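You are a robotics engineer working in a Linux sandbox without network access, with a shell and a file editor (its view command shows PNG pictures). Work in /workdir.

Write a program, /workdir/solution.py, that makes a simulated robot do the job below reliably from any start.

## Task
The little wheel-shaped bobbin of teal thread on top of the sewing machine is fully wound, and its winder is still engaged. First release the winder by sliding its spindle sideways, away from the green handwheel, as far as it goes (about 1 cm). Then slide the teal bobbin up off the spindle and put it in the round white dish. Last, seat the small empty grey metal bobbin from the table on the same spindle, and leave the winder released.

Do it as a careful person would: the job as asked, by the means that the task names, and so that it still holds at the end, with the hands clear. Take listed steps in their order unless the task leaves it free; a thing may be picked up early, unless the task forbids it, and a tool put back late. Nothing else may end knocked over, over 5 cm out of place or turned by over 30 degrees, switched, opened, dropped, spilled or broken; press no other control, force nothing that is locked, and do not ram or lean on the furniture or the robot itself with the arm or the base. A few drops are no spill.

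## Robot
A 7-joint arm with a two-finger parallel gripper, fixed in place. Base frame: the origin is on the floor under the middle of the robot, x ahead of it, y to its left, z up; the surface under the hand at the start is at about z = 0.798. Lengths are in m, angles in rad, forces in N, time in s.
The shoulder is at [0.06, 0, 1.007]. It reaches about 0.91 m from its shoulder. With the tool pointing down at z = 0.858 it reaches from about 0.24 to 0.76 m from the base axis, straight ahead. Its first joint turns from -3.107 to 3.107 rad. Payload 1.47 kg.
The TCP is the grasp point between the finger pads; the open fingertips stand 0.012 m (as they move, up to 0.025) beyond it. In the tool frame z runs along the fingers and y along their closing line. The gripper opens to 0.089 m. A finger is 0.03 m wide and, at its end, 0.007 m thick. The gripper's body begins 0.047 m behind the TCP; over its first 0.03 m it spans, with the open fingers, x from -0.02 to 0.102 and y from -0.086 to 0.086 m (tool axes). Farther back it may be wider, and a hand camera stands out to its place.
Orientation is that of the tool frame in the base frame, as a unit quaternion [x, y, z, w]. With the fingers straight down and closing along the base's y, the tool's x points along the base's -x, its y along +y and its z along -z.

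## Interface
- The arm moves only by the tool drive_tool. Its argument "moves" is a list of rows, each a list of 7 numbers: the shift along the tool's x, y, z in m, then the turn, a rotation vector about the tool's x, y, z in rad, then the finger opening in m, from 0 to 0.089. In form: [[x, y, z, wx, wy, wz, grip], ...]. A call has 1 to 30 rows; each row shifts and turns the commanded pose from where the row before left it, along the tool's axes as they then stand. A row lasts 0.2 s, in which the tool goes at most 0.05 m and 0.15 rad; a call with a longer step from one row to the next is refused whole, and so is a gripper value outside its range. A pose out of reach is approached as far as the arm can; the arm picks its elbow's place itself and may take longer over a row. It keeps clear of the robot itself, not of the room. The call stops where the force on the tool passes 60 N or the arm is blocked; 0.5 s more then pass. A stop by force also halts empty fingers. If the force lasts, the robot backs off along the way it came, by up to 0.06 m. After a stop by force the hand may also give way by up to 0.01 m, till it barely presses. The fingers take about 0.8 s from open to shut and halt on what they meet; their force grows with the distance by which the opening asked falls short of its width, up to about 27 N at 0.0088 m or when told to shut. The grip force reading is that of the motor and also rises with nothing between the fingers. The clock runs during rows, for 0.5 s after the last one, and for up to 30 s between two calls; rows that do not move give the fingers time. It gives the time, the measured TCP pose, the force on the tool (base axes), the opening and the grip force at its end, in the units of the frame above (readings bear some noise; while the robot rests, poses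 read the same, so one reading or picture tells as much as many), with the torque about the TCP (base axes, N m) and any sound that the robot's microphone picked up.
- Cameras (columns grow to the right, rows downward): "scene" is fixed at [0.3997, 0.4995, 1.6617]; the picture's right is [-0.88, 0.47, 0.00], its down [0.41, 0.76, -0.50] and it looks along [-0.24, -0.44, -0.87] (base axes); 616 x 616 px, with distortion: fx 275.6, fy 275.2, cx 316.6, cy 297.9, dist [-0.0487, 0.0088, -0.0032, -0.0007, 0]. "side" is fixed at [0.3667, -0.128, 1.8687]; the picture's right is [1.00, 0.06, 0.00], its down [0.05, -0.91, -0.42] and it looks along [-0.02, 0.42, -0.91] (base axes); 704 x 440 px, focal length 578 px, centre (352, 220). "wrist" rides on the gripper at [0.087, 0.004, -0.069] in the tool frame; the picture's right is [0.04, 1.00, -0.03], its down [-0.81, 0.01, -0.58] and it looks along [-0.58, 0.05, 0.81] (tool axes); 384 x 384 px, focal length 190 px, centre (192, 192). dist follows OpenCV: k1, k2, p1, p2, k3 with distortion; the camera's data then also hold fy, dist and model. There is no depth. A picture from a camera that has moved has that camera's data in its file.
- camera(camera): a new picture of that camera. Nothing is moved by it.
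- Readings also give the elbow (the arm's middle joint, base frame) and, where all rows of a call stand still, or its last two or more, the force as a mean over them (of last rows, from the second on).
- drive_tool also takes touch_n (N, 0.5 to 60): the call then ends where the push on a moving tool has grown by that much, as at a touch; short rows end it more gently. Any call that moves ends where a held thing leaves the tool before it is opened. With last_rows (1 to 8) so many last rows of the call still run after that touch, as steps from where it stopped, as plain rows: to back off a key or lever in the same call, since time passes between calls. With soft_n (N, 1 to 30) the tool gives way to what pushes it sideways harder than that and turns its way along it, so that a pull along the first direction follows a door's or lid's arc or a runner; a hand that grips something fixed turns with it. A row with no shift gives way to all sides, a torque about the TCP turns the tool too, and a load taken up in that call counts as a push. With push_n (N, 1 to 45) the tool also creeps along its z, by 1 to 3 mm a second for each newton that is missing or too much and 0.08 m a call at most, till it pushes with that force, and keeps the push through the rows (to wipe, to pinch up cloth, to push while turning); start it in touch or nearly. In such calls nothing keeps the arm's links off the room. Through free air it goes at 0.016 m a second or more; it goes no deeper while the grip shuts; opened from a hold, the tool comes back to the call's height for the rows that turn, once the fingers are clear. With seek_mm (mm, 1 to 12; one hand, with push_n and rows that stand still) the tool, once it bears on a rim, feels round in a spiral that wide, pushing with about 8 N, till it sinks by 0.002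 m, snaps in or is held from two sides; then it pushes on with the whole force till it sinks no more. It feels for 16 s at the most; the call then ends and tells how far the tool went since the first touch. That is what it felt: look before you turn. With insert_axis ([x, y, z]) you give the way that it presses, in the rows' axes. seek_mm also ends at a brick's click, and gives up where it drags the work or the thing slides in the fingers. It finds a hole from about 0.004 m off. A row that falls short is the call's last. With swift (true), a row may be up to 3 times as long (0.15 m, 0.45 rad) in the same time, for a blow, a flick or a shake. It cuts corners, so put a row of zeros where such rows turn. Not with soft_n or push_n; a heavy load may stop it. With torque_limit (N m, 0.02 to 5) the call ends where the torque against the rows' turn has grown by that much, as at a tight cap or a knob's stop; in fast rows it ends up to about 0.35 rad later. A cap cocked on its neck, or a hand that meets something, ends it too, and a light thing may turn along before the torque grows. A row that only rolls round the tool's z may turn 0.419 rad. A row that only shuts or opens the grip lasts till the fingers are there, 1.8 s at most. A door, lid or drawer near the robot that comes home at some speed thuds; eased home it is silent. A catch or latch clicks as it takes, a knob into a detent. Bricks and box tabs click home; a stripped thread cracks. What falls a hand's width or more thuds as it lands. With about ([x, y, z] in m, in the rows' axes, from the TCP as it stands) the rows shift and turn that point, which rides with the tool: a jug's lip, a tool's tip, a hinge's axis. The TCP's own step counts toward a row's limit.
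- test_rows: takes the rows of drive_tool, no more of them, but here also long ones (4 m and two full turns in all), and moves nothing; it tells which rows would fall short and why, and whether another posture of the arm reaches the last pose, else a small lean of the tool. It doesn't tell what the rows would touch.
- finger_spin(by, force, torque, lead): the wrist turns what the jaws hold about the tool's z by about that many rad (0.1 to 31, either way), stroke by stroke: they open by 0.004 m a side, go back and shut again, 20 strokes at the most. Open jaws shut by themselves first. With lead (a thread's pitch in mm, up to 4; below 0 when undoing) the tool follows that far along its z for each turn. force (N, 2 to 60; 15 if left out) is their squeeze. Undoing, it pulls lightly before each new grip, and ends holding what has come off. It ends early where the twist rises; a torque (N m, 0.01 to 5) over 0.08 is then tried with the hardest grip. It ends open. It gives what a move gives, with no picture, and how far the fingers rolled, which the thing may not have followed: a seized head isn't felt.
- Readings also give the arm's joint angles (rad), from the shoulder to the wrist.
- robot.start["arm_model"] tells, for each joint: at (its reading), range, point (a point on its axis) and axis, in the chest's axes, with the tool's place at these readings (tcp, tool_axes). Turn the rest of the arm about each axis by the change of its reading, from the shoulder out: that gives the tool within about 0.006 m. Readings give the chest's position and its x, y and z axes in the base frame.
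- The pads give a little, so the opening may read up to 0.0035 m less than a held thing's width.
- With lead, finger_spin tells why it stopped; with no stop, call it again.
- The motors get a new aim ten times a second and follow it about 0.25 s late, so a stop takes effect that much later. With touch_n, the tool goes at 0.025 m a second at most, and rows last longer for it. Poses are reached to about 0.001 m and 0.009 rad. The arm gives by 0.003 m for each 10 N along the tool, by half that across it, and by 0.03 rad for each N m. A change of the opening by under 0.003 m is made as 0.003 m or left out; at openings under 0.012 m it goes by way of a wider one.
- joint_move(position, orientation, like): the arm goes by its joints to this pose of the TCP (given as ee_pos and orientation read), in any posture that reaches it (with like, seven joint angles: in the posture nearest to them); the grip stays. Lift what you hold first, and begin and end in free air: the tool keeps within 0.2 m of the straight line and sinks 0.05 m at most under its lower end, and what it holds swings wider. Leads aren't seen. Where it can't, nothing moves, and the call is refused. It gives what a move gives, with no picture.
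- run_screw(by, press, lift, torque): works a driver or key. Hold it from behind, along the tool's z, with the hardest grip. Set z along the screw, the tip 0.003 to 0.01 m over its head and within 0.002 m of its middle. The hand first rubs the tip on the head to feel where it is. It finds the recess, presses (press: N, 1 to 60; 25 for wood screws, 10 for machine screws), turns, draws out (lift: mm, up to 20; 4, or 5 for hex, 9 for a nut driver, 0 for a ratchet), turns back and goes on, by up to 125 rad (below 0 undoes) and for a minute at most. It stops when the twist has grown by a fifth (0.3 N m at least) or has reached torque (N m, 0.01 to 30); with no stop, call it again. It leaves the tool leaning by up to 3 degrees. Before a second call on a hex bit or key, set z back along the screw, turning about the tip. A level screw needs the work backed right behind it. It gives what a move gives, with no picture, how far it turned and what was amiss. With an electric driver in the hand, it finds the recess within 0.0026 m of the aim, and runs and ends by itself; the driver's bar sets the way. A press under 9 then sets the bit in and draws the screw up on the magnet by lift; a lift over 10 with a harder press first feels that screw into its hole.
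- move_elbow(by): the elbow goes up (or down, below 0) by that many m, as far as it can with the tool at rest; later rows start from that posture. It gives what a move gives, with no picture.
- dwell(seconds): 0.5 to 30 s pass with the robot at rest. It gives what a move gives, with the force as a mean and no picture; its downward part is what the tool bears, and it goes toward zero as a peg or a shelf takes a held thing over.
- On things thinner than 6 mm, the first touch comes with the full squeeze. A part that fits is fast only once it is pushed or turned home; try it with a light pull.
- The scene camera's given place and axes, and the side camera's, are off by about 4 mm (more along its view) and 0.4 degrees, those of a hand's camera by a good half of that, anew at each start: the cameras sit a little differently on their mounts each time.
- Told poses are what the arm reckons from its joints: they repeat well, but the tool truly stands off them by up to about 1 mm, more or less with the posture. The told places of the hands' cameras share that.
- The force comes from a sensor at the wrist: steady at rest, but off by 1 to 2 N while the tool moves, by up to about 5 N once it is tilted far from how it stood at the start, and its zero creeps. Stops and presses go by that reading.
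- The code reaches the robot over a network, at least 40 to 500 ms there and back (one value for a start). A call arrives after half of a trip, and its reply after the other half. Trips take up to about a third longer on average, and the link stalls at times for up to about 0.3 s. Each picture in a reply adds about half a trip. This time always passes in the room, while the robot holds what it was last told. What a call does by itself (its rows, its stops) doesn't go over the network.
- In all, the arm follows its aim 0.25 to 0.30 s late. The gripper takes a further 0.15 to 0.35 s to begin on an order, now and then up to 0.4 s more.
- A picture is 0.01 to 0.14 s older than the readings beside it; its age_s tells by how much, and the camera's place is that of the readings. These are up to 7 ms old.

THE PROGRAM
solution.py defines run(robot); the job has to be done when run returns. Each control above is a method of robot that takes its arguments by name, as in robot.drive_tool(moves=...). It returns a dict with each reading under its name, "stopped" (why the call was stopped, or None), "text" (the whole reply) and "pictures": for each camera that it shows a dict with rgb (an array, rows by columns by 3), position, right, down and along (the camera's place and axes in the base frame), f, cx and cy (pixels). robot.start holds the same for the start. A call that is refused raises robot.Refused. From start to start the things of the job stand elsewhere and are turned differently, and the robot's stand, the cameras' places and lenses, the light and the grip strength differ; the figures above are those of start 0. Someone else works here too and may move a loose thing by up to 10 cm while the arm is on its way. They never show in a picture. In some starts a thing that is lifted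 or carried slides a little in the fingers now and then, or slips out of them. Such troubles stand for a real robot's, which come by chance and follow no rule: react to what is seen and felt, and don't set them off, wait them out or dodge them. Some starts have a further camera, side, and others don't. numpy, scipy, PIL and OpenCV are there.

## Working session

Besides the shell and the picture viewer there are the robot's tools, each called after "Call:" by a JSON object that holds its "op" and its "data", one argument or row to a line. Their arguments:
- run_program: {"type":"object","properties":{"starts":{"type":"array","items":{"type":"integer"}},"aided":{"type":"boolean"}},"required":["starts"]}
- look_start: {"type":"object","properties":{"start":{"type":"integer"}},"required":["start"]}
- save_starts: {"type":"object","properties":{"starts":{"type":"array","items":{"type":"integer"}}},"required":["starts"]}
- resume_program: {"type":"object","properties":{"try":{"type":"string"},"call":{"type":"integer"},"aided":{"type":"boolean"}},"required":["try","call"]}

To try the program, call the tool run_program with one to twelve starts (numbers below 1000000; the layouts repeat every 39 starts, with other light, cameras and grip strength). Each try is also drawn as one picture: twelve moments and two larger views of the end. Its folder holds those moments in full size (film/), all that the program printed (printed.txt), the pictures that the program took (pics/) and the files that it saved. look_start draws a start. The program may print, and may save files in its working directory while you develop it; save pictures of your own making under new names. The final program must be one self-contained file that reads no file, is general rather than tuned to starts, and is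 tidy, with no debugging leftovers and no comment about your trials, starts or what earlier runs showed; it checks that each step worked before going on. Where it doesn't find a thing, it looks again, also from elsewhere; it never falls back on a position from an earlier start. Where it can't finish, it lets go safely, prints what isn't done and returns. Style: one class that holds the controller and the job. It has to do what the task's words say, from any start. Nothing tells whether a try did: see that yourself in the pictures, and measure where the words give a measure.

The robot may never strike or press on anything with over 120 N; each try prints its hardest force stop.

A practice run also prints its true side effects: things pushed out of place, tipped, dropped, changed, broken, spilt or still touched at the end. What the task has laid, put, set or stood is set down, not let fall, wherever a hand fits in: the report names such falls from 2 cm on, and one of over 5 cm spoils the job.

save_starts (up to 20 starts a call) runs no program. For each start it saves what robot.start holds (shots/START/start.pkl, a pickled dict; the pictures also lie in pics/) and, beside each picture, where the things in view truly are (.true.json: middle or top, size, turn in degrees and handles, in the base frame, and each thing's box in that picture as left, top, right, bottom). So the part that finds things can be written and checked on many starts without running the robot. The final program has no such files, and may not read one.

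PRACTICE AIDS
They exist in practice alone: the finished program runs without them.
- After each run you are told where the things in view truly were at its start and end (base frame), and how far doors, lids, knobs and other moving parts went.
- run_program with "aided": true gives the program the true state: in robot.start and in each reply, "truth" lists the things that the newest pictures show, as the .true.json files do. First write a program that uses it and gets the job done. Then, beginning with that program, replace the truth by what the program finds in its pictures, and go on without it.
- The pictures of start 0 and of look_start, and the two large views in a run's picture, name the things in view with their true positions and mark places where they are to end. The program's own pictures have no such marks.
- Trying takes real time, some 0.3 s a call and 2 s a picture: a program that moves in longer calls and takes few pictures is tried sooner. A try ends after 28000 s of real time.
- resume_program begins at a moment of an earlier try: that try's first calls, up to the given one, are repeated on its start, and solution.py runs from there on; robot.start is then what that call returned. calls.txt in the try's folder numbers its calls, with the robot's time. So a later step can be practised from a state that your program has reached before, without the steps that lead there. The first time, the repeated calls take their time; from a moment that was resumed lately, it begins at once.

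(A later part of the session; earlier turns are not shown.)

Call:
{"op": "run_program", "data": {
  "starts": [86,87,88,89,90,91,92,93,94,95]
}}

```text
start 86: the program ran to its end; ended at 201 s after 102 calls; force stops 0; side effects: none; picture: runs/031_start86/film.png
truly, at the start (base frame, m): bobbin winder middle [0.436, 0.414, 1.065], slid to 0.012 (shut 0.0, open 0.012); bobbin middle [0.436, 0.414, 1.078], turned -38.0 degrees; sorting dish top [0.236, 0.243, 0.798], turned 87.0 degrees; empty bobbin middle [0.372, 0.217, 0.796], turned 55.0 degrees; bobbin winder spindle top [0.436, 0.414, 1.065], turned -38.0 degrees; spool of thread middle [0.379, 0.49, 1.091], turned -38.0 degrees; stitch length dial middle [0.385, 0.365, 0.998], turned to -30.0 degrees (shut -90.0, open 90.0)
truly, at the end (base frame, m): bobbin winder middle [0.426, 0.421, 1.065], slid to 0.0 (shut 0.0, open 0.012); bobbin middle [0.232, 0.243, 0.803], turned -19.0 degrees; sorting dish top [0.236, 0.243, 0.798], turned 87.0 degrees; empty bobbin middle [0.426, 0.421, 1.07], turned 7.0 degrees; bobbin winder spindle top [0.426, 0.421, 1.065], turned -38.0 degrees; stitch length dial middle [0.385, 0.365, 0.998], turned to -30.0 degrees (shut -90.0, open 90.0); spool of thread middle [0.379, 0.49, 1.091], turned -38.0 degrees; handwheel middle [0.489, 0.376, 1.005], turned to -0.0 degrees (shut 0.0, open 360.0); reverse key middle [0.386, 0.368, 0.912], slid to -0.0 (shut 0.0, open 0.003); sewing machine power key middle [0.411, 0.349, 0.912], slid to -0.0 (shut 0.0, open 0.003); sew key middle [0.363, 0.387, 0.912], slid to -0.0 (shut 0.0, open 0.003); sewing machine middle [0.324, 0.501, 0.953], turned -38.0 degrees
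truly, parts that move: bobbin winder slides from 0 (shut) to 12 (open) mm: 12 at the start, -0 to 12 on the way, 0 at the end; stitch length dial turns from -90 (shut) to 90 (open) degrees: -30 at the start, -30 to -30 on the way, -30 at the end; handwheel turns from 0 (shut) to 360 (open) degrees: -0 at the start, -0 to -0 on the way, -0 at the end; sew key slides from 0 (shut) to 3 (open) mm: -0 at the start, -0 to -0 on the way, -0 at the end; reverse key slides from 0 (shut) to 3 (open) mm: -0 at the start, -0 to -0 on the way, -0 at the end; presser foot lever turns from 0 (shut) to 50 (open) degrees: -0 at the start, -0 to -0 on the way, -0 at the end; sewing machine power key slides from 0 (shut) to 3 (open) mm: -0 at the start, -0 to -0 on the way, -0 at the end; bobbin cover slides from 0 (shut) to 38 (open) mm: 0 at the start, 0 to 0 on the way, 0 at the end

start 87: the program ran to its end; ended at 203 s after 107 calls; force stops 0; side effects: none; picture: runs/031_start87/film.png
truly, at the start (base frame, m): bobbin winder middle [0.481, 0.37, 1.065], slid to 0.012 (shut 0.0, open 0.012); bobbin middle [0.481, 0.37, 1.077], turned -45.0 degrees; sorting dish top [0.283, 0.292, 0.797], turned 22.0 degrees; empty bobbin middle [0.333, 0.136, 0.796], turned -138.0 degrees; bobbin winder spindle top [0.481, 0.37, 1.065], turned -45.0 degrees; spool of thread middle [0.434, 0.453, 1.091], turned -45.0 degrees; take-up lever middle [0.278, 0.519, 1.046], slid to 0.0001 (shut 0.0, open 0.05); stitch length dial middle [0.424, 0.328, 0.998], turned to -30.0 degrees (shut -90.0, open 90.0); sew key middle [0.405, 0.352, 0.912], slid to -0.0 (shut 0.0, open 0.003); handwheel middle [0.528, 0.325, 1.005], turned to -0.0 degrees (shut 0.0, open 360.0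); reverse key middle [0.426, 0.331, 0.912], slid to -0.0 (shut 0.0, open 0.003); sewing machine middle [0.381, 0.471, 0.953], turned -45.0 degrees; sewing machine power key middle [0.448, 0.308, 0.912], slid to -0.0 (shut 0.0, open 0.003); sorting dish middle [0.283, 0.292, 0.808], turned 22.0 degrees; bobbin cover middle [0.263, 0.523, 0.861], slid to 0.0 (shut 0.0, open 0.038)
truly, at the end (base frame, m): bobbin winder middle [0.472, 0.378, 1.065], slid to -0.0 (shut 0.0, open 0.012); bobbin middle [0.283, 0.291, 0.803], turned -30.0 degrees; sorting dish top [0.283, 0.292, 0.797], turned 22.0 degrees; empty bobbin middle [0.473, 0.378, 1.07], turned -89.0 degrees; bobbin winder spindle top [0.472, 0.378, 1.065], turned -45.0 degrees; spool of thread middle [0.434, 0.453, 1.091], turned -45.0 degrees; stitch length dial middle [0.424, 0.328, 0.998], turned to -30.0 degrees (shut -90.0, open 90.0); handwheel middle [0.528, 0.325, 1.005], turned to -0.0 degrees (shut 0.0, open 360.0); take-up lever middle [0.278, 0.519, 1.046], slid to 0.0001 (shut 0.0, open 0.05); reverse key middle [0.426, 0.331, 0.912], slid to -0.0 (shut 0.0, open 0.003); sewing machine power key middle [0.448, 0.308, 0.912], slid to -0.0 (shut 0.0, open 0.003); sew key middle [0.405, 0.352, 0.912], slid to -0.0 (shut 0.0, open 0.003); sewing machine middle [0.381, 0.471, 0.953], turned -45.0 degrees
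truly, parts that move: bobbin winder slides from 0 (shut) to 12 (open) mm: 12 at the start, -0 to 12 on the way, -0 at the end; take-up lever slides from 0 (shut) to 50 (open) mm: 0.1 at the start, 0.1 to 0.1 on the way, 0.1 at the end; stitch length dial turns from -90 (shut) to 90 (open) degrees: -30 at the start, -30 to -30 on the way, -30 at the end; sew key slides from 0 (shut) to 3 (open) mm: -0 at the start, -0 to -0 on the way, -0 at the end; handwheel turns from 0 (shut) to 360 (open) degrees: -0 at the start, -0 to -0 on the way, -0 at the end; reverse key slides from 0 (shut) to 3 (open) mm: -0 at the start, -0 to -0 on the way, -0 at the end; sewing machine power key slides from 0 (shut) to 3 (open) mm: -0 at the start, -0 to -0 on the way, -0 at the end; bobbin cover slides from 0 (shut) to 38 (open) mm: 0 at the start, 0 to 0 on the way, 0 at the end

start 88: the program ran to its end; ended at 189 s after 104 calls; force stops 0; side effects: none; picture: runs/031_start88/film.png
truly, at the start (base frame, m): bobbin winder middle [0.529, 0.317, 1.071], slid to 0.012 (shut 0.0, open 0.012); bobbin middle [0.529, 0.317, 1.084], turned -45.0 degrees; sorting dish top [0.334, 0.134, 0.804], turned 92.0 degrees; empty bobbin middle [0.485, 0.078, 0.802], turned -33.0 degrees; bobbin winder spindle top [0.529, 0.317, 1.071], turned -45.0 degrees; take-up lever middle [0.326, 0.466, 1.052], slid to 0.0001 (shut 0.0, open 0.05); spool of thread middle [0.483, 0.4, 1.097], turned -45.0 degrees; stitch length dial middle [0.473, 0.275, 1.004], turned to -30.0 degrees (shut -90.0, open 90.0); sewing machine middle [0.43, 0.418, 0.959], turned -45.0 degrees; sew key middle [0.453, 0.299, 0.918], slid to -0.0 (shut 0.0, open 0.003); reverse key middle [0.474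, 0.278, 0.918], slid to -0.0 (shut 0.0, open 0.003); handwheel middle [0.577, 0.272, 1.011], turned to -0.0 degrees (shut 0.0, open 360.0); bobbin cover middle [0.312, 0.47, 0.868], slid to 0.0 (shut 0.0, open 0.038)
truly, at the end (base frame, m): bobbin winder middle [0.521, 0.325, 1.071], slid to 0.0 (shut 0.0, open 0.012); bobbin middle [0.334, 0.132, 0.809], turned -63.0 degrees; sorting dish top [0.334, 0.134, 0.804], turned 92.0 degrees; empty bobbin middle [0.521, 0.325, 1.076], turned -30.0 degrees; bobbin winder spindle top [0.521, 0.325, 1.071], turned -45.0 degrees; stitch length dial middle [0.473, 0.275, 1.004], turned to -30.0 degrees (shut -90.0, open 90.0); spool of thread middle [0.483, 0.4, 1.097], turned -45.0 degrees; handwheel middle [0.577, 0.272, 1.011], turned to -0.0 degrees (shut 0.0, open 360.0); reverse key middle [0.474, 0.278, 0.918], slid to -0.0 (shut 0.0, open 0.003); sewing machine power key middle [0.497, 0.255, 0.918], slid to -0.0 (shut 0.0, open 0.003); sewing machine middle [0.43, 0.418, 0.959], turned -45.0 degrees
truly, parts that move: bobbin winder slides from 0 (shut) to 12 (open) mm: 12 at the start, -0 to 12 on the way, 0 at the end; take-up lever slides from 0 (shut) to 50 (open) mm: 0.1 at the start, 0.1 to 0.1 on the way, 0.1 at the end; stitch length dial turns from -90 (shut) to 90 (open) degrees: -30 at the start, -30 to -30 on the way, -30 at the end; sew key slides from 0 (shut) to 3 (open) mm: -0 at the start, -0 to -0 on the way, -0 at the end; reverse key slides from 0 (shut) to 3 (open) mm: -0 at the start, -0 to -0 on the way, -0 at the end; handwheel turns from 0 (shut) to 360 (open) degrees: -0 at the start, -0 to -0 on the way, -0 at the end; bobbin cover slides from 0 (shut) to 38 (open) mm: 0 at the start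, 0 to 0 on the way, 0 at the end; sewing machine power key slides from 0 (shut) to 3 (open) mm: -0 at the start, -0 to -0 on the way, -0 at the end

start 89: the program ran to its end; ended at 200 s after 104 calls; force stops 0; side effects: none; picture: runs/031_start89/film.png
truly, at the start (base frame, m): bobbin winder middle [0.487, 0.339, 1.065], slid to 0.012 (shut 0.0, open 0.012); bobbin middle [0.487, 0.339, 1.078], turned -50.0 degrees; sorting dish top [0.225, 0.262, 0.797], turned -153.0 degrees; empty bobbin middle [0.39, 0.159, 0.796], turned 34.0 degrees; bobbin winder spindle top [0.487, 0.339, 1.065], turned -50.0 degrees; stitch length dial middle [0.428, 0.301, 0.998], turned to -30.0 degrees (shut -90.0, open 90.0); handwheel middle [0.532, 0.291, 1.005], turned to -0.0 degrees (shut 0.0, open 360.0); spool of thread middle [0.447, 0.425, 1.092], turned -50.0 degrees; sewing machine power key middle [0.451, 0.28, 0.912], slid to -0.0 (shut 0.0, open 0.003); reverse key middle [0.43, 0.304, 0.912], slid to -0.0 (shut 0.0, open 0.003); sew key middle [0.41, 0.327, 0.912], slid to -0.0 (shut 0.0, open 0.003)
truly, at the end (base frame, m): bobbin winder middle [0.48, 0.348, 1.065], slid to 0.0 (shut 0.0, open 0.012); bobbin middle [0.226, 0.261, 0.803], turned -31.0 degrees; sorting dish top [0.225, 0.263, 0.797], turned -153.0 degrees; empty bobbin middle [0.48, 0.348, 1.071], turned 65.0 degrees; bobbin winder spindle top [0.48, 0.348, 1.065], turned -50.0 degrees; stitch length dial middle [0.428, 0.301, 0.998], turned to -30.0 degrees (shut -90.0, open 90.0); spool of thread middle [0.447, 0.425, 1.092], turned -50.0 degrees; handwheel middle [0.532, 0.291, 1.005], turned to 0.0 degrees (shut 0.0, open 360.0); take-up lever middle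 [0.296, 0.502, 1.046], slid to 0.0001 (shut 0.0, open 0.05); sewing machine power key middle [0.451, 0.28, 0.912], slid to -0.0 (shut 0.0, open 0.003); sew key middle [0.41, 0.327, 0.912], slid to -0.0 (shut 0.0, open 0.003); sewing machine middle [0.395, 0.447, 0.954], turned -50.0 degrees
truly, parts that move: bobbin winder slides from 0 (shut) to 12 (open) mm: 12 at the start, -0 to 12 on the way, 0 at the end; stitch length dial turns from -90 (shut) to 90 (open) degrees: -30 at the start, -30 to -30 on the way, -30 at the end; handwheel turns from 0 (shut) to 360 (open) degrees: -0 at the start, -0 to -0 on the way, 0 at the end; sewing machine power key slides from 0 (shut) to 3 (open) mm: -0 at the start, -0 to -0 on the way, -0 at the end; reverse key slides from 0 (shut) to 3 (open) mm: -0 at the start, -0 to -0 on the way, -0 at the end; sew key slides from 0 (shut) to 3 (open) mm: -0 at the start, -0 to -0 on the way, -0 at the end; take-up lever slides from 0 (shut) to 50 (open) mm: 0.1 at the start, 0.1 to 0.1 on the way, 0.1 at the end; bobbin cover slides from 0 (shut) to 38 (open) mm: 0 at the start, 0 to 0 on the way, 0 at the end

start 90: the program ran to its end; ended at 198 s after 109 calls; force stops 0; side effects: none; picture: runs/031_start90/film.png
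truly, at the start (base frame, m): bobbin winder middle [0.567, 0.276, 1.076], slid to 0.012 (shut 0.0, open 0.012); bobbin middle [0.567, 0.276, 1.088], turned -51.0 degrees; sorting dish top [0.338, 0.156, 0.808], turned -25.0 degrees; empty bobbin middle [0.539, 0.068, 0.807], turned 147.0 degrees; bobbin winder spindle top [0.567, 0.276, 1.076], turned -51.0 degrees; take-up lever middle [0.38, 0.445, 1.057], slid to 0.0001 (shut 0.0, open 0.05); spool of thread middle [0.529, 0.364, 1.103], turned -51.0 degrees; stitch length dial middle [0.506, 0.241, 1.009], turned to -30.0 degrees (shut -90.0, open 90.0)
truly, at the end (base frame, m): bobbin winder middle [0.559, 0.286, 1.076], slid to 0.0 (shut 0.0, open 0.012); bobbin middle [0.339, 0.159, 0.814], turned -47.0 degrees; sorting dish top [0.339, 0.156, 0.808], turned -25.0 degrees; empty bobbin middle [0.559, 0.286, 1.082], turned 171.0 degrees; bobbin winder spindle top [0.559, 0.286, 1.076], turned -51.0 degrees; spool of thread middle [0.529, 0.364, 1.103], turned -51.0 degrees; stitch length dial middle [0.506, 0.241, 1.009], turned to -30.0 degrees (shut -90.0, open 90.0); handwheel middle [0.61, 0.227, 1.016], turned to -0.0 degrees (shut 0.0, open 360.0); take-up lever middle [0.38, 0.445, 1.057], slid to 0.0001 (shut 0.0, open 0.05); reverse key middle [0.508, 0.243, 0.923], slid to -0.0 (shut 0.0, open 0.003); sewing machine power key middle [0.528, 0.218, 0.923], slid to -0.0 (shut 0.0, open 0.003); sew key middle [0.489, 0.267, 0.923], slid to -0.0 (shut 0.0, open 0.003); sewing machine middle [0.478, 0.387, 0.964], turned -51.0 degrees
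truly, parts that move: bobbin winder slides from 0 (shut) to 12 (open) mm: 12 at the start, -0 to 12 on the way, 0 at the end; take-up lever slides from 0 (shut) to 50 (open) mm: 0.1 at the start, 0.1 to 0.1 on the way, 0.1 at the end; stitch length dial turns from -90 (shut) to 90 (open) degrees: -30 at the start, -30 to -30 on the way, -30 at the end; handwheel turns from 0 (shut) to 360 (open) degrees: -0 at the start, -0 to -0 on the way, -0 at the end; sew key slides from 0 (shut) to 3 (open) mm: -0 at the start, -0 to -0 on the way, -0 at the end; reverse key slides from 0 (shut) to 3 (open) mm: -0 at the start, -0 to -0 on the way, -0 at the end; sewing machine power key slides from 0 (shut) to 3 (open) mm: -0 at the start, -0 to -0 on the way, -0 at the end; presser foot slides from 0 (shut) to 13 (open) mm: -0 at the start, -0 to -0 on the way, -0 at the end

start 91: the program ran to its end; ended at 210 s after 124 calls; force stops 0; side effects: none; picture: runs/031_start91/film.png
truly, at the start (base frame, m): bobbin winder middle [0.524, 0.305, 1.072], slid to 0.012 (shut 0.0, open 0.012); bobbin middle [0.524, 0.305, 1.085], turned -51.0 degrees; sorting dish top [0.279, 0.203, 0.805], turned -134.0 degrees; empty bobbin middle [0.392, 0.161, 0.804], turned 111.0 degrees; bobbin winder spindle top [0.524, 0.305, 1.072], turned -51.0 degrees; spool of thread middle [0.486, 0.393, 1.099], turned -51.0 degrees; stitch length dial middle [0.463, 0.269, 1.006], turned to -30.0 degrees (shut -90.0, open 90.0); sewing machine middle [0.435, 0.416, 0.961], turned -51.0 degrees; sew key middle [0.446, 0.296, 0.92], slid to -0.0 (shut 0.0, open 0.003); bobbin cover middle [0.323, 0.48, 0.869], slid to 0.0 (shut 0.0, open 0.038)
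truly, at the end (base frame, m): bobbin winder middle [0.516, 0.314, 1.072], slid to -0.0 (shut 0.0, open 0.012); bobbin middle [0.277, 0.201, 0.811], turned -46.0 degrees; sorting dish top [0.279, 0.204, 0.805], turned -134.0 degrees; empty bobbin middle [0.517, 0.314, 1.078], turned -173.0 degrees; bobbin winder spindle top [0.516, 0.314, 1.072], turned -51.0 degrees; stitch length dial middle [0.463, 0.269, 1.006], turned to -30.0 degrees (shut -90.0, open 90.0); spool of thread middle [0.486, 0.393, 1.099], turned -51.0 degrees; handwheel middle [0.567, 0.256, 1.013], turned to 0.0 degrees (shut 0.0, open 360.0); sewing machine power key middle [0.485, 0.247, 0.92], slid to -0.0 (shut 0.0, open 0.003); sew key middle [0.446, 0.296, 0.92], slid to -0.0 (shut 0.0, open 0.003); sewing machine middle [0.435, 0.416, 0.961], turned -51.0 degrees
truly, parts that move: bobbin winder slides from 0 (shut) to 12 (open) mm: 12 at the start, -0 to 12 on the way, -0 at the end; stitch length dial turns from -90 (shut) to 90 (open) degrees: -30 at the start, -30 to -30 on the way, -30 at the end; sew key slides from 0 (shut) to 3 (open) mm: -0 at the start, -0 to -0 on the way, -0 at the end; bobbin cover slides from 0 (shut) to 38 (open) mm: 0 at the start, 0 to 0 on the way, 0 at the end; handwheel turns from 0 (shut) to 360 (open) degrees: -0 at the start, -0 to -0 on the way, 0 at the end; sewing machine power key slides from 0 (shut) to 3 (open) mm: -0 at the start, -0 to -0 on the way, -0 at the end; reverse key slides from 0 (shut) to 3 (open) mm: -0 at the start, -0 to -0 on the way, -0 at the end

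start 92: the program ran to its end; ended at 239 s after 123 calls; force stops 0; side effects: none; picture: runs/031_start92/film.png
truly, at the start (base frame, m): bobbin winder middle [0.473, 0.392, 1.073], slid to 0.012 (shut 0.0, open 0.012); bobbin middle [0.473, 0.392, 1.086], turned -41.0 degrees; sorting dish top [0.252, 0.283, 0.806], turned -108.0 degrees; empty bobbin middle [0.51, 0.171, 0.804], turned 9.0 degrees; bobbin winder spindle top [0.473, 0.392, 1.073], turned -41.0 degrees; stitch length dial middle [0.419, 0.346, 1.006], turned to -30.0 degrees (shut -90.0, open 90.0); spool of thread middle [0.42, 0.471, 1.1], turned -41.0 degrees; handwheel middle [0.524, 0.352, 1.013], turned to -0.0 degrees (shut 0.0, open 360.0); sewing machine power key middle [0.445, 0.328, 0.92], slid to -0.0 (shut 0.0, open 0.003)
truly, at the end (base frame, m): bobbin winder middle [0.464, 0.4, 1.073], slid to 0.0 (shut 0.0, open 0.012); bobbin middle [0.253, 0.282, 0.811], turned -50.0 degrees; sorting dish top [0.252, 0.283, 0.806], turned -108.0 degrees; empty bobbin middle [0.464, 0.4, 1.079], turned 95.0 degrees; bobbin winder spindle top [0.464, 0.4, 1.073], turned -41.0 degrees; stitch length dial middle [0.419, 0.346, 1.006], turned to -30.0 degrees (shut -90.0, open 90.0); spool of thread middle [0.42, 0.471, 1.1], turned -41.0 degrees; handwheel middle [0.524, 0.352, 1.013], turned to -0.0 degrees (shut 0.0, open 360.0); reverse key middle [0.421, 0.349, 0.92], slid to -0.0 (shut 0.0, open 0.003); sewing machine power key middle [0.445, 0.328, 0.92], slid to -0.0 (shut 0.0, open 0.003); sew key middle [0.398, 0.369, 0.92], slid to -0.0 (shut 0.0, open 0.003); sewing machine middle [0.366, 0.486, 0.962], turned -41.0 degrees
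truly, parts that move: bobbin winder slides from 0 (shut) to 12 (open) mm: 12 at the start, -0 to 12 on the way, 0 at the end; stitch length dial turns from -90 (shut) to 90 (open) degrees: -30 at the start, -30 to -30 on the way, -30 at the end; handwheel turns from 0 (shut) to 360 (open) degrees: -0 at the start, -0 to -0 on the way, -0 at the end; sewing machine power key slides from 0 (shut) to 3 (open) mm: -0 at the start, -0 to -0 on the way, -0 at the end; sew key slides from 0 (shut) to 3 (open) mm: -0 at the start, -0 to -0 on the way, -0 at the end; reverse key slides from 0 (shut) to 3 (open) mm: -0 at the start, -0 to -0 on the way, -0 at the end; bobbin cover slides from 0 (shut) to 38 (open) mm: 0 at the start, 0 to 0 on the way, 0 at the end; top right chest drawer slides from 0 (shut) to 433 (open) mm: 0 at the start, 0 to 0 on the way, 0 at the end

start 93: the program ran to its end; ended at 176 s after 105 calls; force stops 0; side effects: none; picture: runs/031_start93/film.png
truly, at the start (base frame, m): bobbin winder middle [0.516, 0.356, 1.082], slid to 0.012 (shut 0.0, open 0.012); bobbin middle [0.516, 0.356, 1.095], turned -49.0 degrees; sorting dish top [0.326, 0.3, 0.815], turned 153.0 degrees; empty bobbin middle [0.468, 0.14, 0.813], turned -13.0 degrees; bobbin winder spindle top [0.516, 0.356, 1.082], turned -49.0 degrees; take-up lever middle [0.322, 0.517, 1.064], slid to 0.0001 (shut 0.0, open 0.05); spool of thread middle [0.474, 0.441, 1.109], turned -49.0 degrees
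truly, at the end (base frame, m): bobbin winder middle [0.508, 0.365, 1.082], slid to 0.0 (shut 0.0, open 0.012); bobbin middle [0.329, 0.3, 0.82], turned -23.0 degrees; sorting dish top [0.326, 0.3, 0.815], turned 153.0 degrees; empty bobbin middle [0.509, 0.365, 1.088], turned -11.0 degrees; bobbin winder spindle top [0.508, 0.365, 1.082], turned -49.0 degrees; stitch length dial middle [0.457, 0.317, 1.016], turned to -30.0 degrees (shut -90.0, open 90.0); spool of thread middle [0.474, 0.441, 1.109], turned -49.0 degrees; handwheel middle [0.561, 0.309, 1.023], turned to 0.0 degrees (shut 0.0, open 360.0); take-up lever middle [0.322, 0.517, 1.064], slid to 0.0001 (shut 0.0, open 0.05); sewing machine power key middle [0.48, 0.296, 0.93], slid to -0.0 (shut 0.0, open 0.003); sew key middle [0.439, 0.343, 0.93], slid to -0.0 (shut 0.0, open 0.003); sewing machine middle [0.423, 0.463, 0.971], turned -49.0 degrees
truly, parts that move: bobbin winder slides from 0 (shut) to 12 (open) mm: 12 at the start, -0 to 12 on the way, 0 at the end; take-up lever slides from 0 (shut) to 50 (open) mm: 0.1 at the start, 0.1 to 0.1 on the way, 0.1 at the end; stitch length dial turns from -90 (shut) to 90 (open) degrees: -30 at the start, -30 to -30 on the way, -30 at the end; handwheel turns from 0 (shut) to 360 (open) degrees: -0 at the start, -0 to -0 on the way, 0 at the end; sew key slides from 0 (shut) to 3 (open) mm: -0 at the start, -0 to -0 on the way, -0 at the end; sewing machine power key slides from 0 (shut) to 3 (open) mm: -0 at the start, -0 to -0 on the way, -0 at the end; presser foot slides from 0 (shut) to 13 (open) mm: -0 at the start, -0 to -0 on the way, -0 at the end; bobbin cover slides from 0 (shut) to 38 (open) mm: 0 at the start, 0 to 0 on the way, 0 at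 the end

start 94: the program ran to its end; ended at 196 s after 98 calls; force stops 0; side effects: none; picture: runs/031_start94/film.png
truly, at the start (base frame, m): bobbin winder middle [0.405, 0.416, 1.072], slid to 0.012 (shut 0.0, open 0.012); bobbin middle [0.405, 0.416, 1.084], turned -40.0 degrees; sorting dish top [0.187, 0.357, 0.804], turned 56.0 degrees; empty bobbin middle [0.247, 0.275, 0.803], turned -83.0 degrees; bobbin winder spindle top [0.405, 0.416, 1.072], turned -40.0 degrees; spool of thread middle [0.35, 0.494, 1.098], turned -40.0 degrees; stitch length dial middle [0.353, 0.369, 1.005], turned to -30.0 degrees (shut -90.0, open 90.0); sew key middle [0.331, 0.391, 0.919], slid to -0.0 (shut 0.0, open 0.003); presser foot lever middle [0.267, 0.55, 0.943], turned to -0.0 degrees (shut 0.0, open 50.0); reverse key middle [0.354, 0.372, 0.919], slid to -0.0 (shut 0.0, open 0.003); sewing machine middle [0.295, 0.507, 0.96], turned -40.0 degrees
truly, at the end (base frame, m): bobbin winder middle [0.396, 0.424, 1.072], slid to 0.0 (shut 0.0, open 0.012); bobbin middle [0.187, 0.357, 0.81], turned 0.0 degrees; sorting dish top [0.187, 0.357, 0.804], turned 56.0 degrees; empty bobbin middle [0.396, 0.424, 1.077], turned -142.0 degrees; bobbin winder spindle top [0.396, 0.424, 1.072], turned -40.0 degrees; stitch length dial middle [0.353, 0.369, 1.005], turned to -30.0 degrees (shut -90.0, open 90.0); spool of thread middle [0.35, 0.494, 1.098], turned -40.0 degrees; handwheel middle [0.457, 0.377, 1.012], turned to 0.0 degrees (shut 0.0, open 360.0); reverse key middle [0.354, 0.372, 0.919], slid to -0.0 (shut 0.0, open 0.003); sewing machine power key middle [0.379, 0.352, 0.919], slid to -0.0 (shut 0.0, open 0.003); sew key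 middle [0.331, 0.391, 0.919], slid to -0.0 (shut 0.0, open 0.003); sewing machine middle [0.295, 0.507, 0.96], turned -40.0 degrees; presser foot lever middle [0.267, 0.55, 0.943], turned to -0.0 degrees (shut 0.0, open 50.0)
truly, parts that move: bobbin winder slides from 0 (shut) to 12 (open) mm: 12 at the start, -0 to 12 on the way, 0 at the end; stitch length dial turns from -90 (shut) to 90 (open) degrees: -30 at the start, -30 to -30 on the way, -30 at the end; sew key slides from 0 (shut) to 3 (open) mm: -0 at the start, -0 to -0 on the way, -0 at the end; presser foot lever turns from 0 (shut) to 50 (open) degrees: -0 at the start, -0 to -0 on the way, -0 at the end; reverse key slides from 0 (shut) to 3 (open) mm: -0 at the start, -0 to -0 on the way, -0 at the end; handwheel turns from 0 (shut) to 360 (open) degrees: -0 at the start, -0 to -0 on the way, 0 at the end; sewing machine power key slides from 0 (shut) to 3 (open) mm: -0 at the start, -0 to -0 on the way, -0 at the end; presser foot slides from 0 (shut) to 13 (open) mm: -0 at the start, -0 to -0 on the way, -0 at the end

start 95: the program ran to its end; ended at 208 s after 108 calls; force stops 0; side effects: none; picture: runs/031_start95/film.png
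truly, at the start (base frame, m): bobbin winder middle [0.456, 0.481, 1.068], slid to 0.012 (shut 0.0, open 0.012); bobbin middle [0.456, 0.481, 1.081], turned -38.0 degrees; sorting dish top [0.236, 0.371, 0.8], turned 162.0 degrees; empty bobbin middle [0.336, 0.243, 0.799], turned 80.0 degrees; bobbin winder spindle top [0.456, 0.481, 1.068], turned -38.0 degrees; stitch length dial middle [0.405, 0.432, 1.001], turned to -30.0 degrees (shut -90.0, open 90.0); handwheel middle [0.509, 0.443, 1.008], turned to -0.0 degrees (shut 0.0, open 360.0)
truly, at the end (base frame, m): bobbin winder middle [0.446, 0.488, 1.068], slid to 0.0 (shut 0.0, open 0.012); bobbin middle [0.234, 0.369, 0.806], turned -25.0 degrees; sorting dish top [0.235, 0.37, 0.8], turned 162.0 degrees; empty bobbin middle [0.446, 0.488, 1.074], turned 94.0 degrees; bobbin winder spindle top [0.446, 0.488, 1.068], turned -38.0 degrees; stitch length dial middle [0.405, 0.432, 1.001], turned to -30.0 degrees (shut -90.0, open 90.0); spool of thread middle [0.399, 0.558, 1.094], turned -38.0 degrees; handwheel middle [0.509, 0.443, 1.008], turned to 0.0 degrees (shut 0.0, open 360.0); take-up lever middle [0.236, 0.604, 1.049], slid to 0.0001 (shut 0.0, open 0.05); sewing machine power key middle [0.431, 0.416, 0.915], slid to -0.0 (shut 0.0, open 0.003); sew key middle [0.383, 0.454, 0.915], slid to -0.0 (shut 0.0, open 0.003); sewing machine middle [0.345, 0.569, 0.956], turned -38.0 degrees
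truly, parts that move: bobbin winder slides from 0 (shut) to 12 (open) mm: 12 at the start, -0 to 12 on the way, 0 at the end; stitch length dial turns from -90 (shut) to 90 (open) degrees: -30 at the start, -30 to -30 on the way, -30 at the end; handwheel turns from 0 (shut) to 360 (open) degrees: -0 at the start, -0 to -0 on the way, 0 at the end; take-up lever slides from 0 (shut) to 50 (open) mm: 0.1 at the start, 0.1 to 0.1 on the way, 0.1 at the end; sew key slides from 0 (shut) to 3 (open) mm: -0 at the start, -0 to -0 on the way, -0 at the end; sewing machine power key slides from 0 (shut) to 3 (open) mm: -0 at the start, -0 to -0 on the way, -0 at the end; bobbin cover slides from 0 (shut) to 38 (open) mm: 0 at the start, 0 to 0 on the way, 0 at the end; reverse key slides from 0 (shut) to 3 (open) mm: -0 at the start, -0 to -0 on the way, -0 at the end
```

View /workdir/runs/031_start91/film.png

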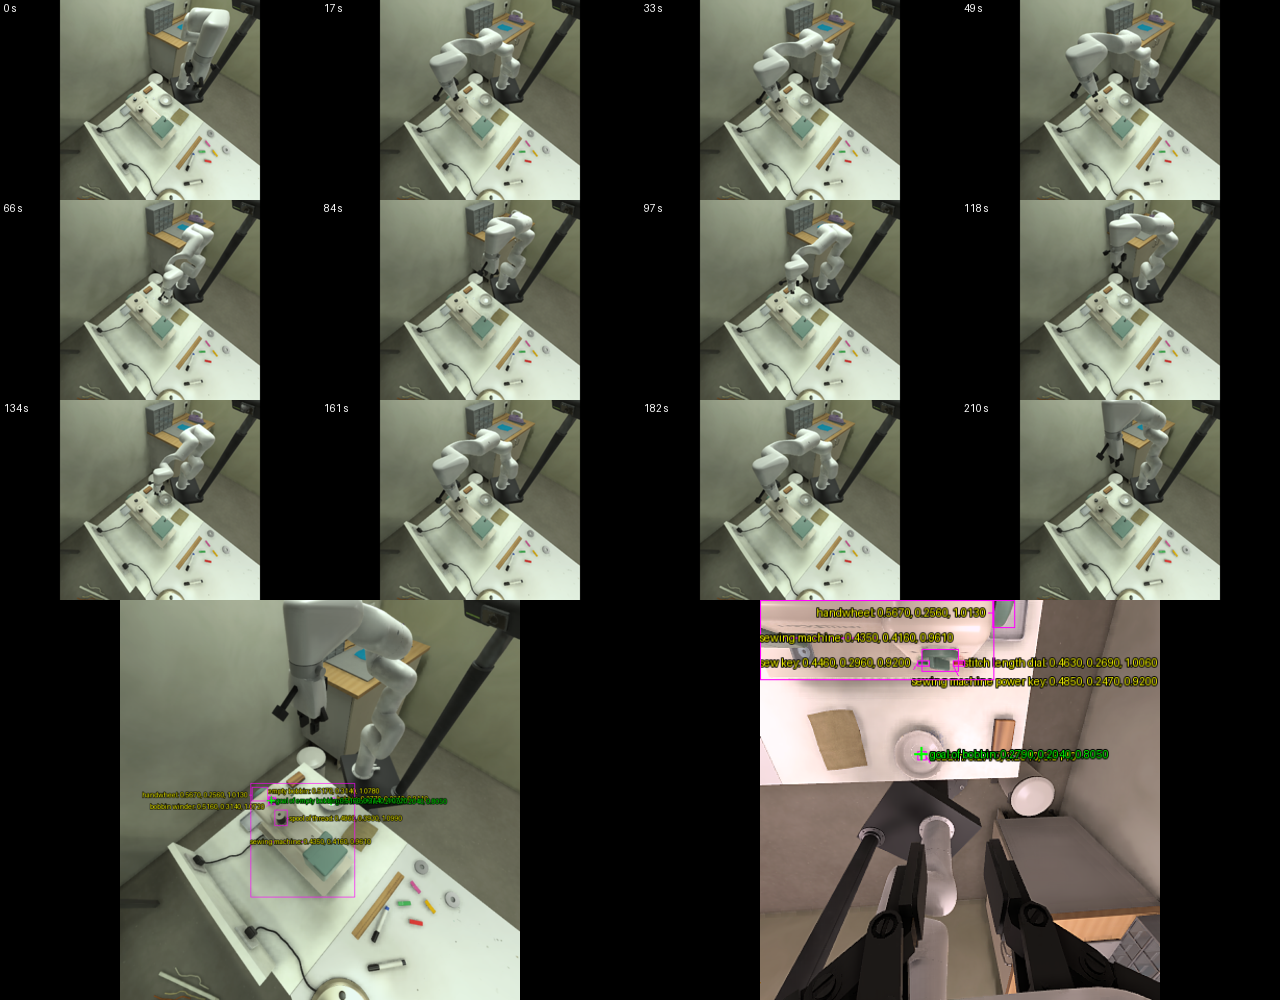

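```bash
cd /workdir/runs; wc -c 031_*/printed.txt; ls 031_start91/pics | tail -4
```

```text
0 031_start86/printed.txt
0 031_start87/printed.txt
0 031_start88/printed.txt
0 031_start89/printed.txt
0 031_start90/printed.txt
0 031_start91/printed.txt
0 031_start92/printed.txt
0 031_start93/printed.txt
0 031_start94/printed.txt
0 031_start95/printed.txt
0 total
144_wrist.json
144_wrist.png
146_wrist.json
146_wrist.png
```

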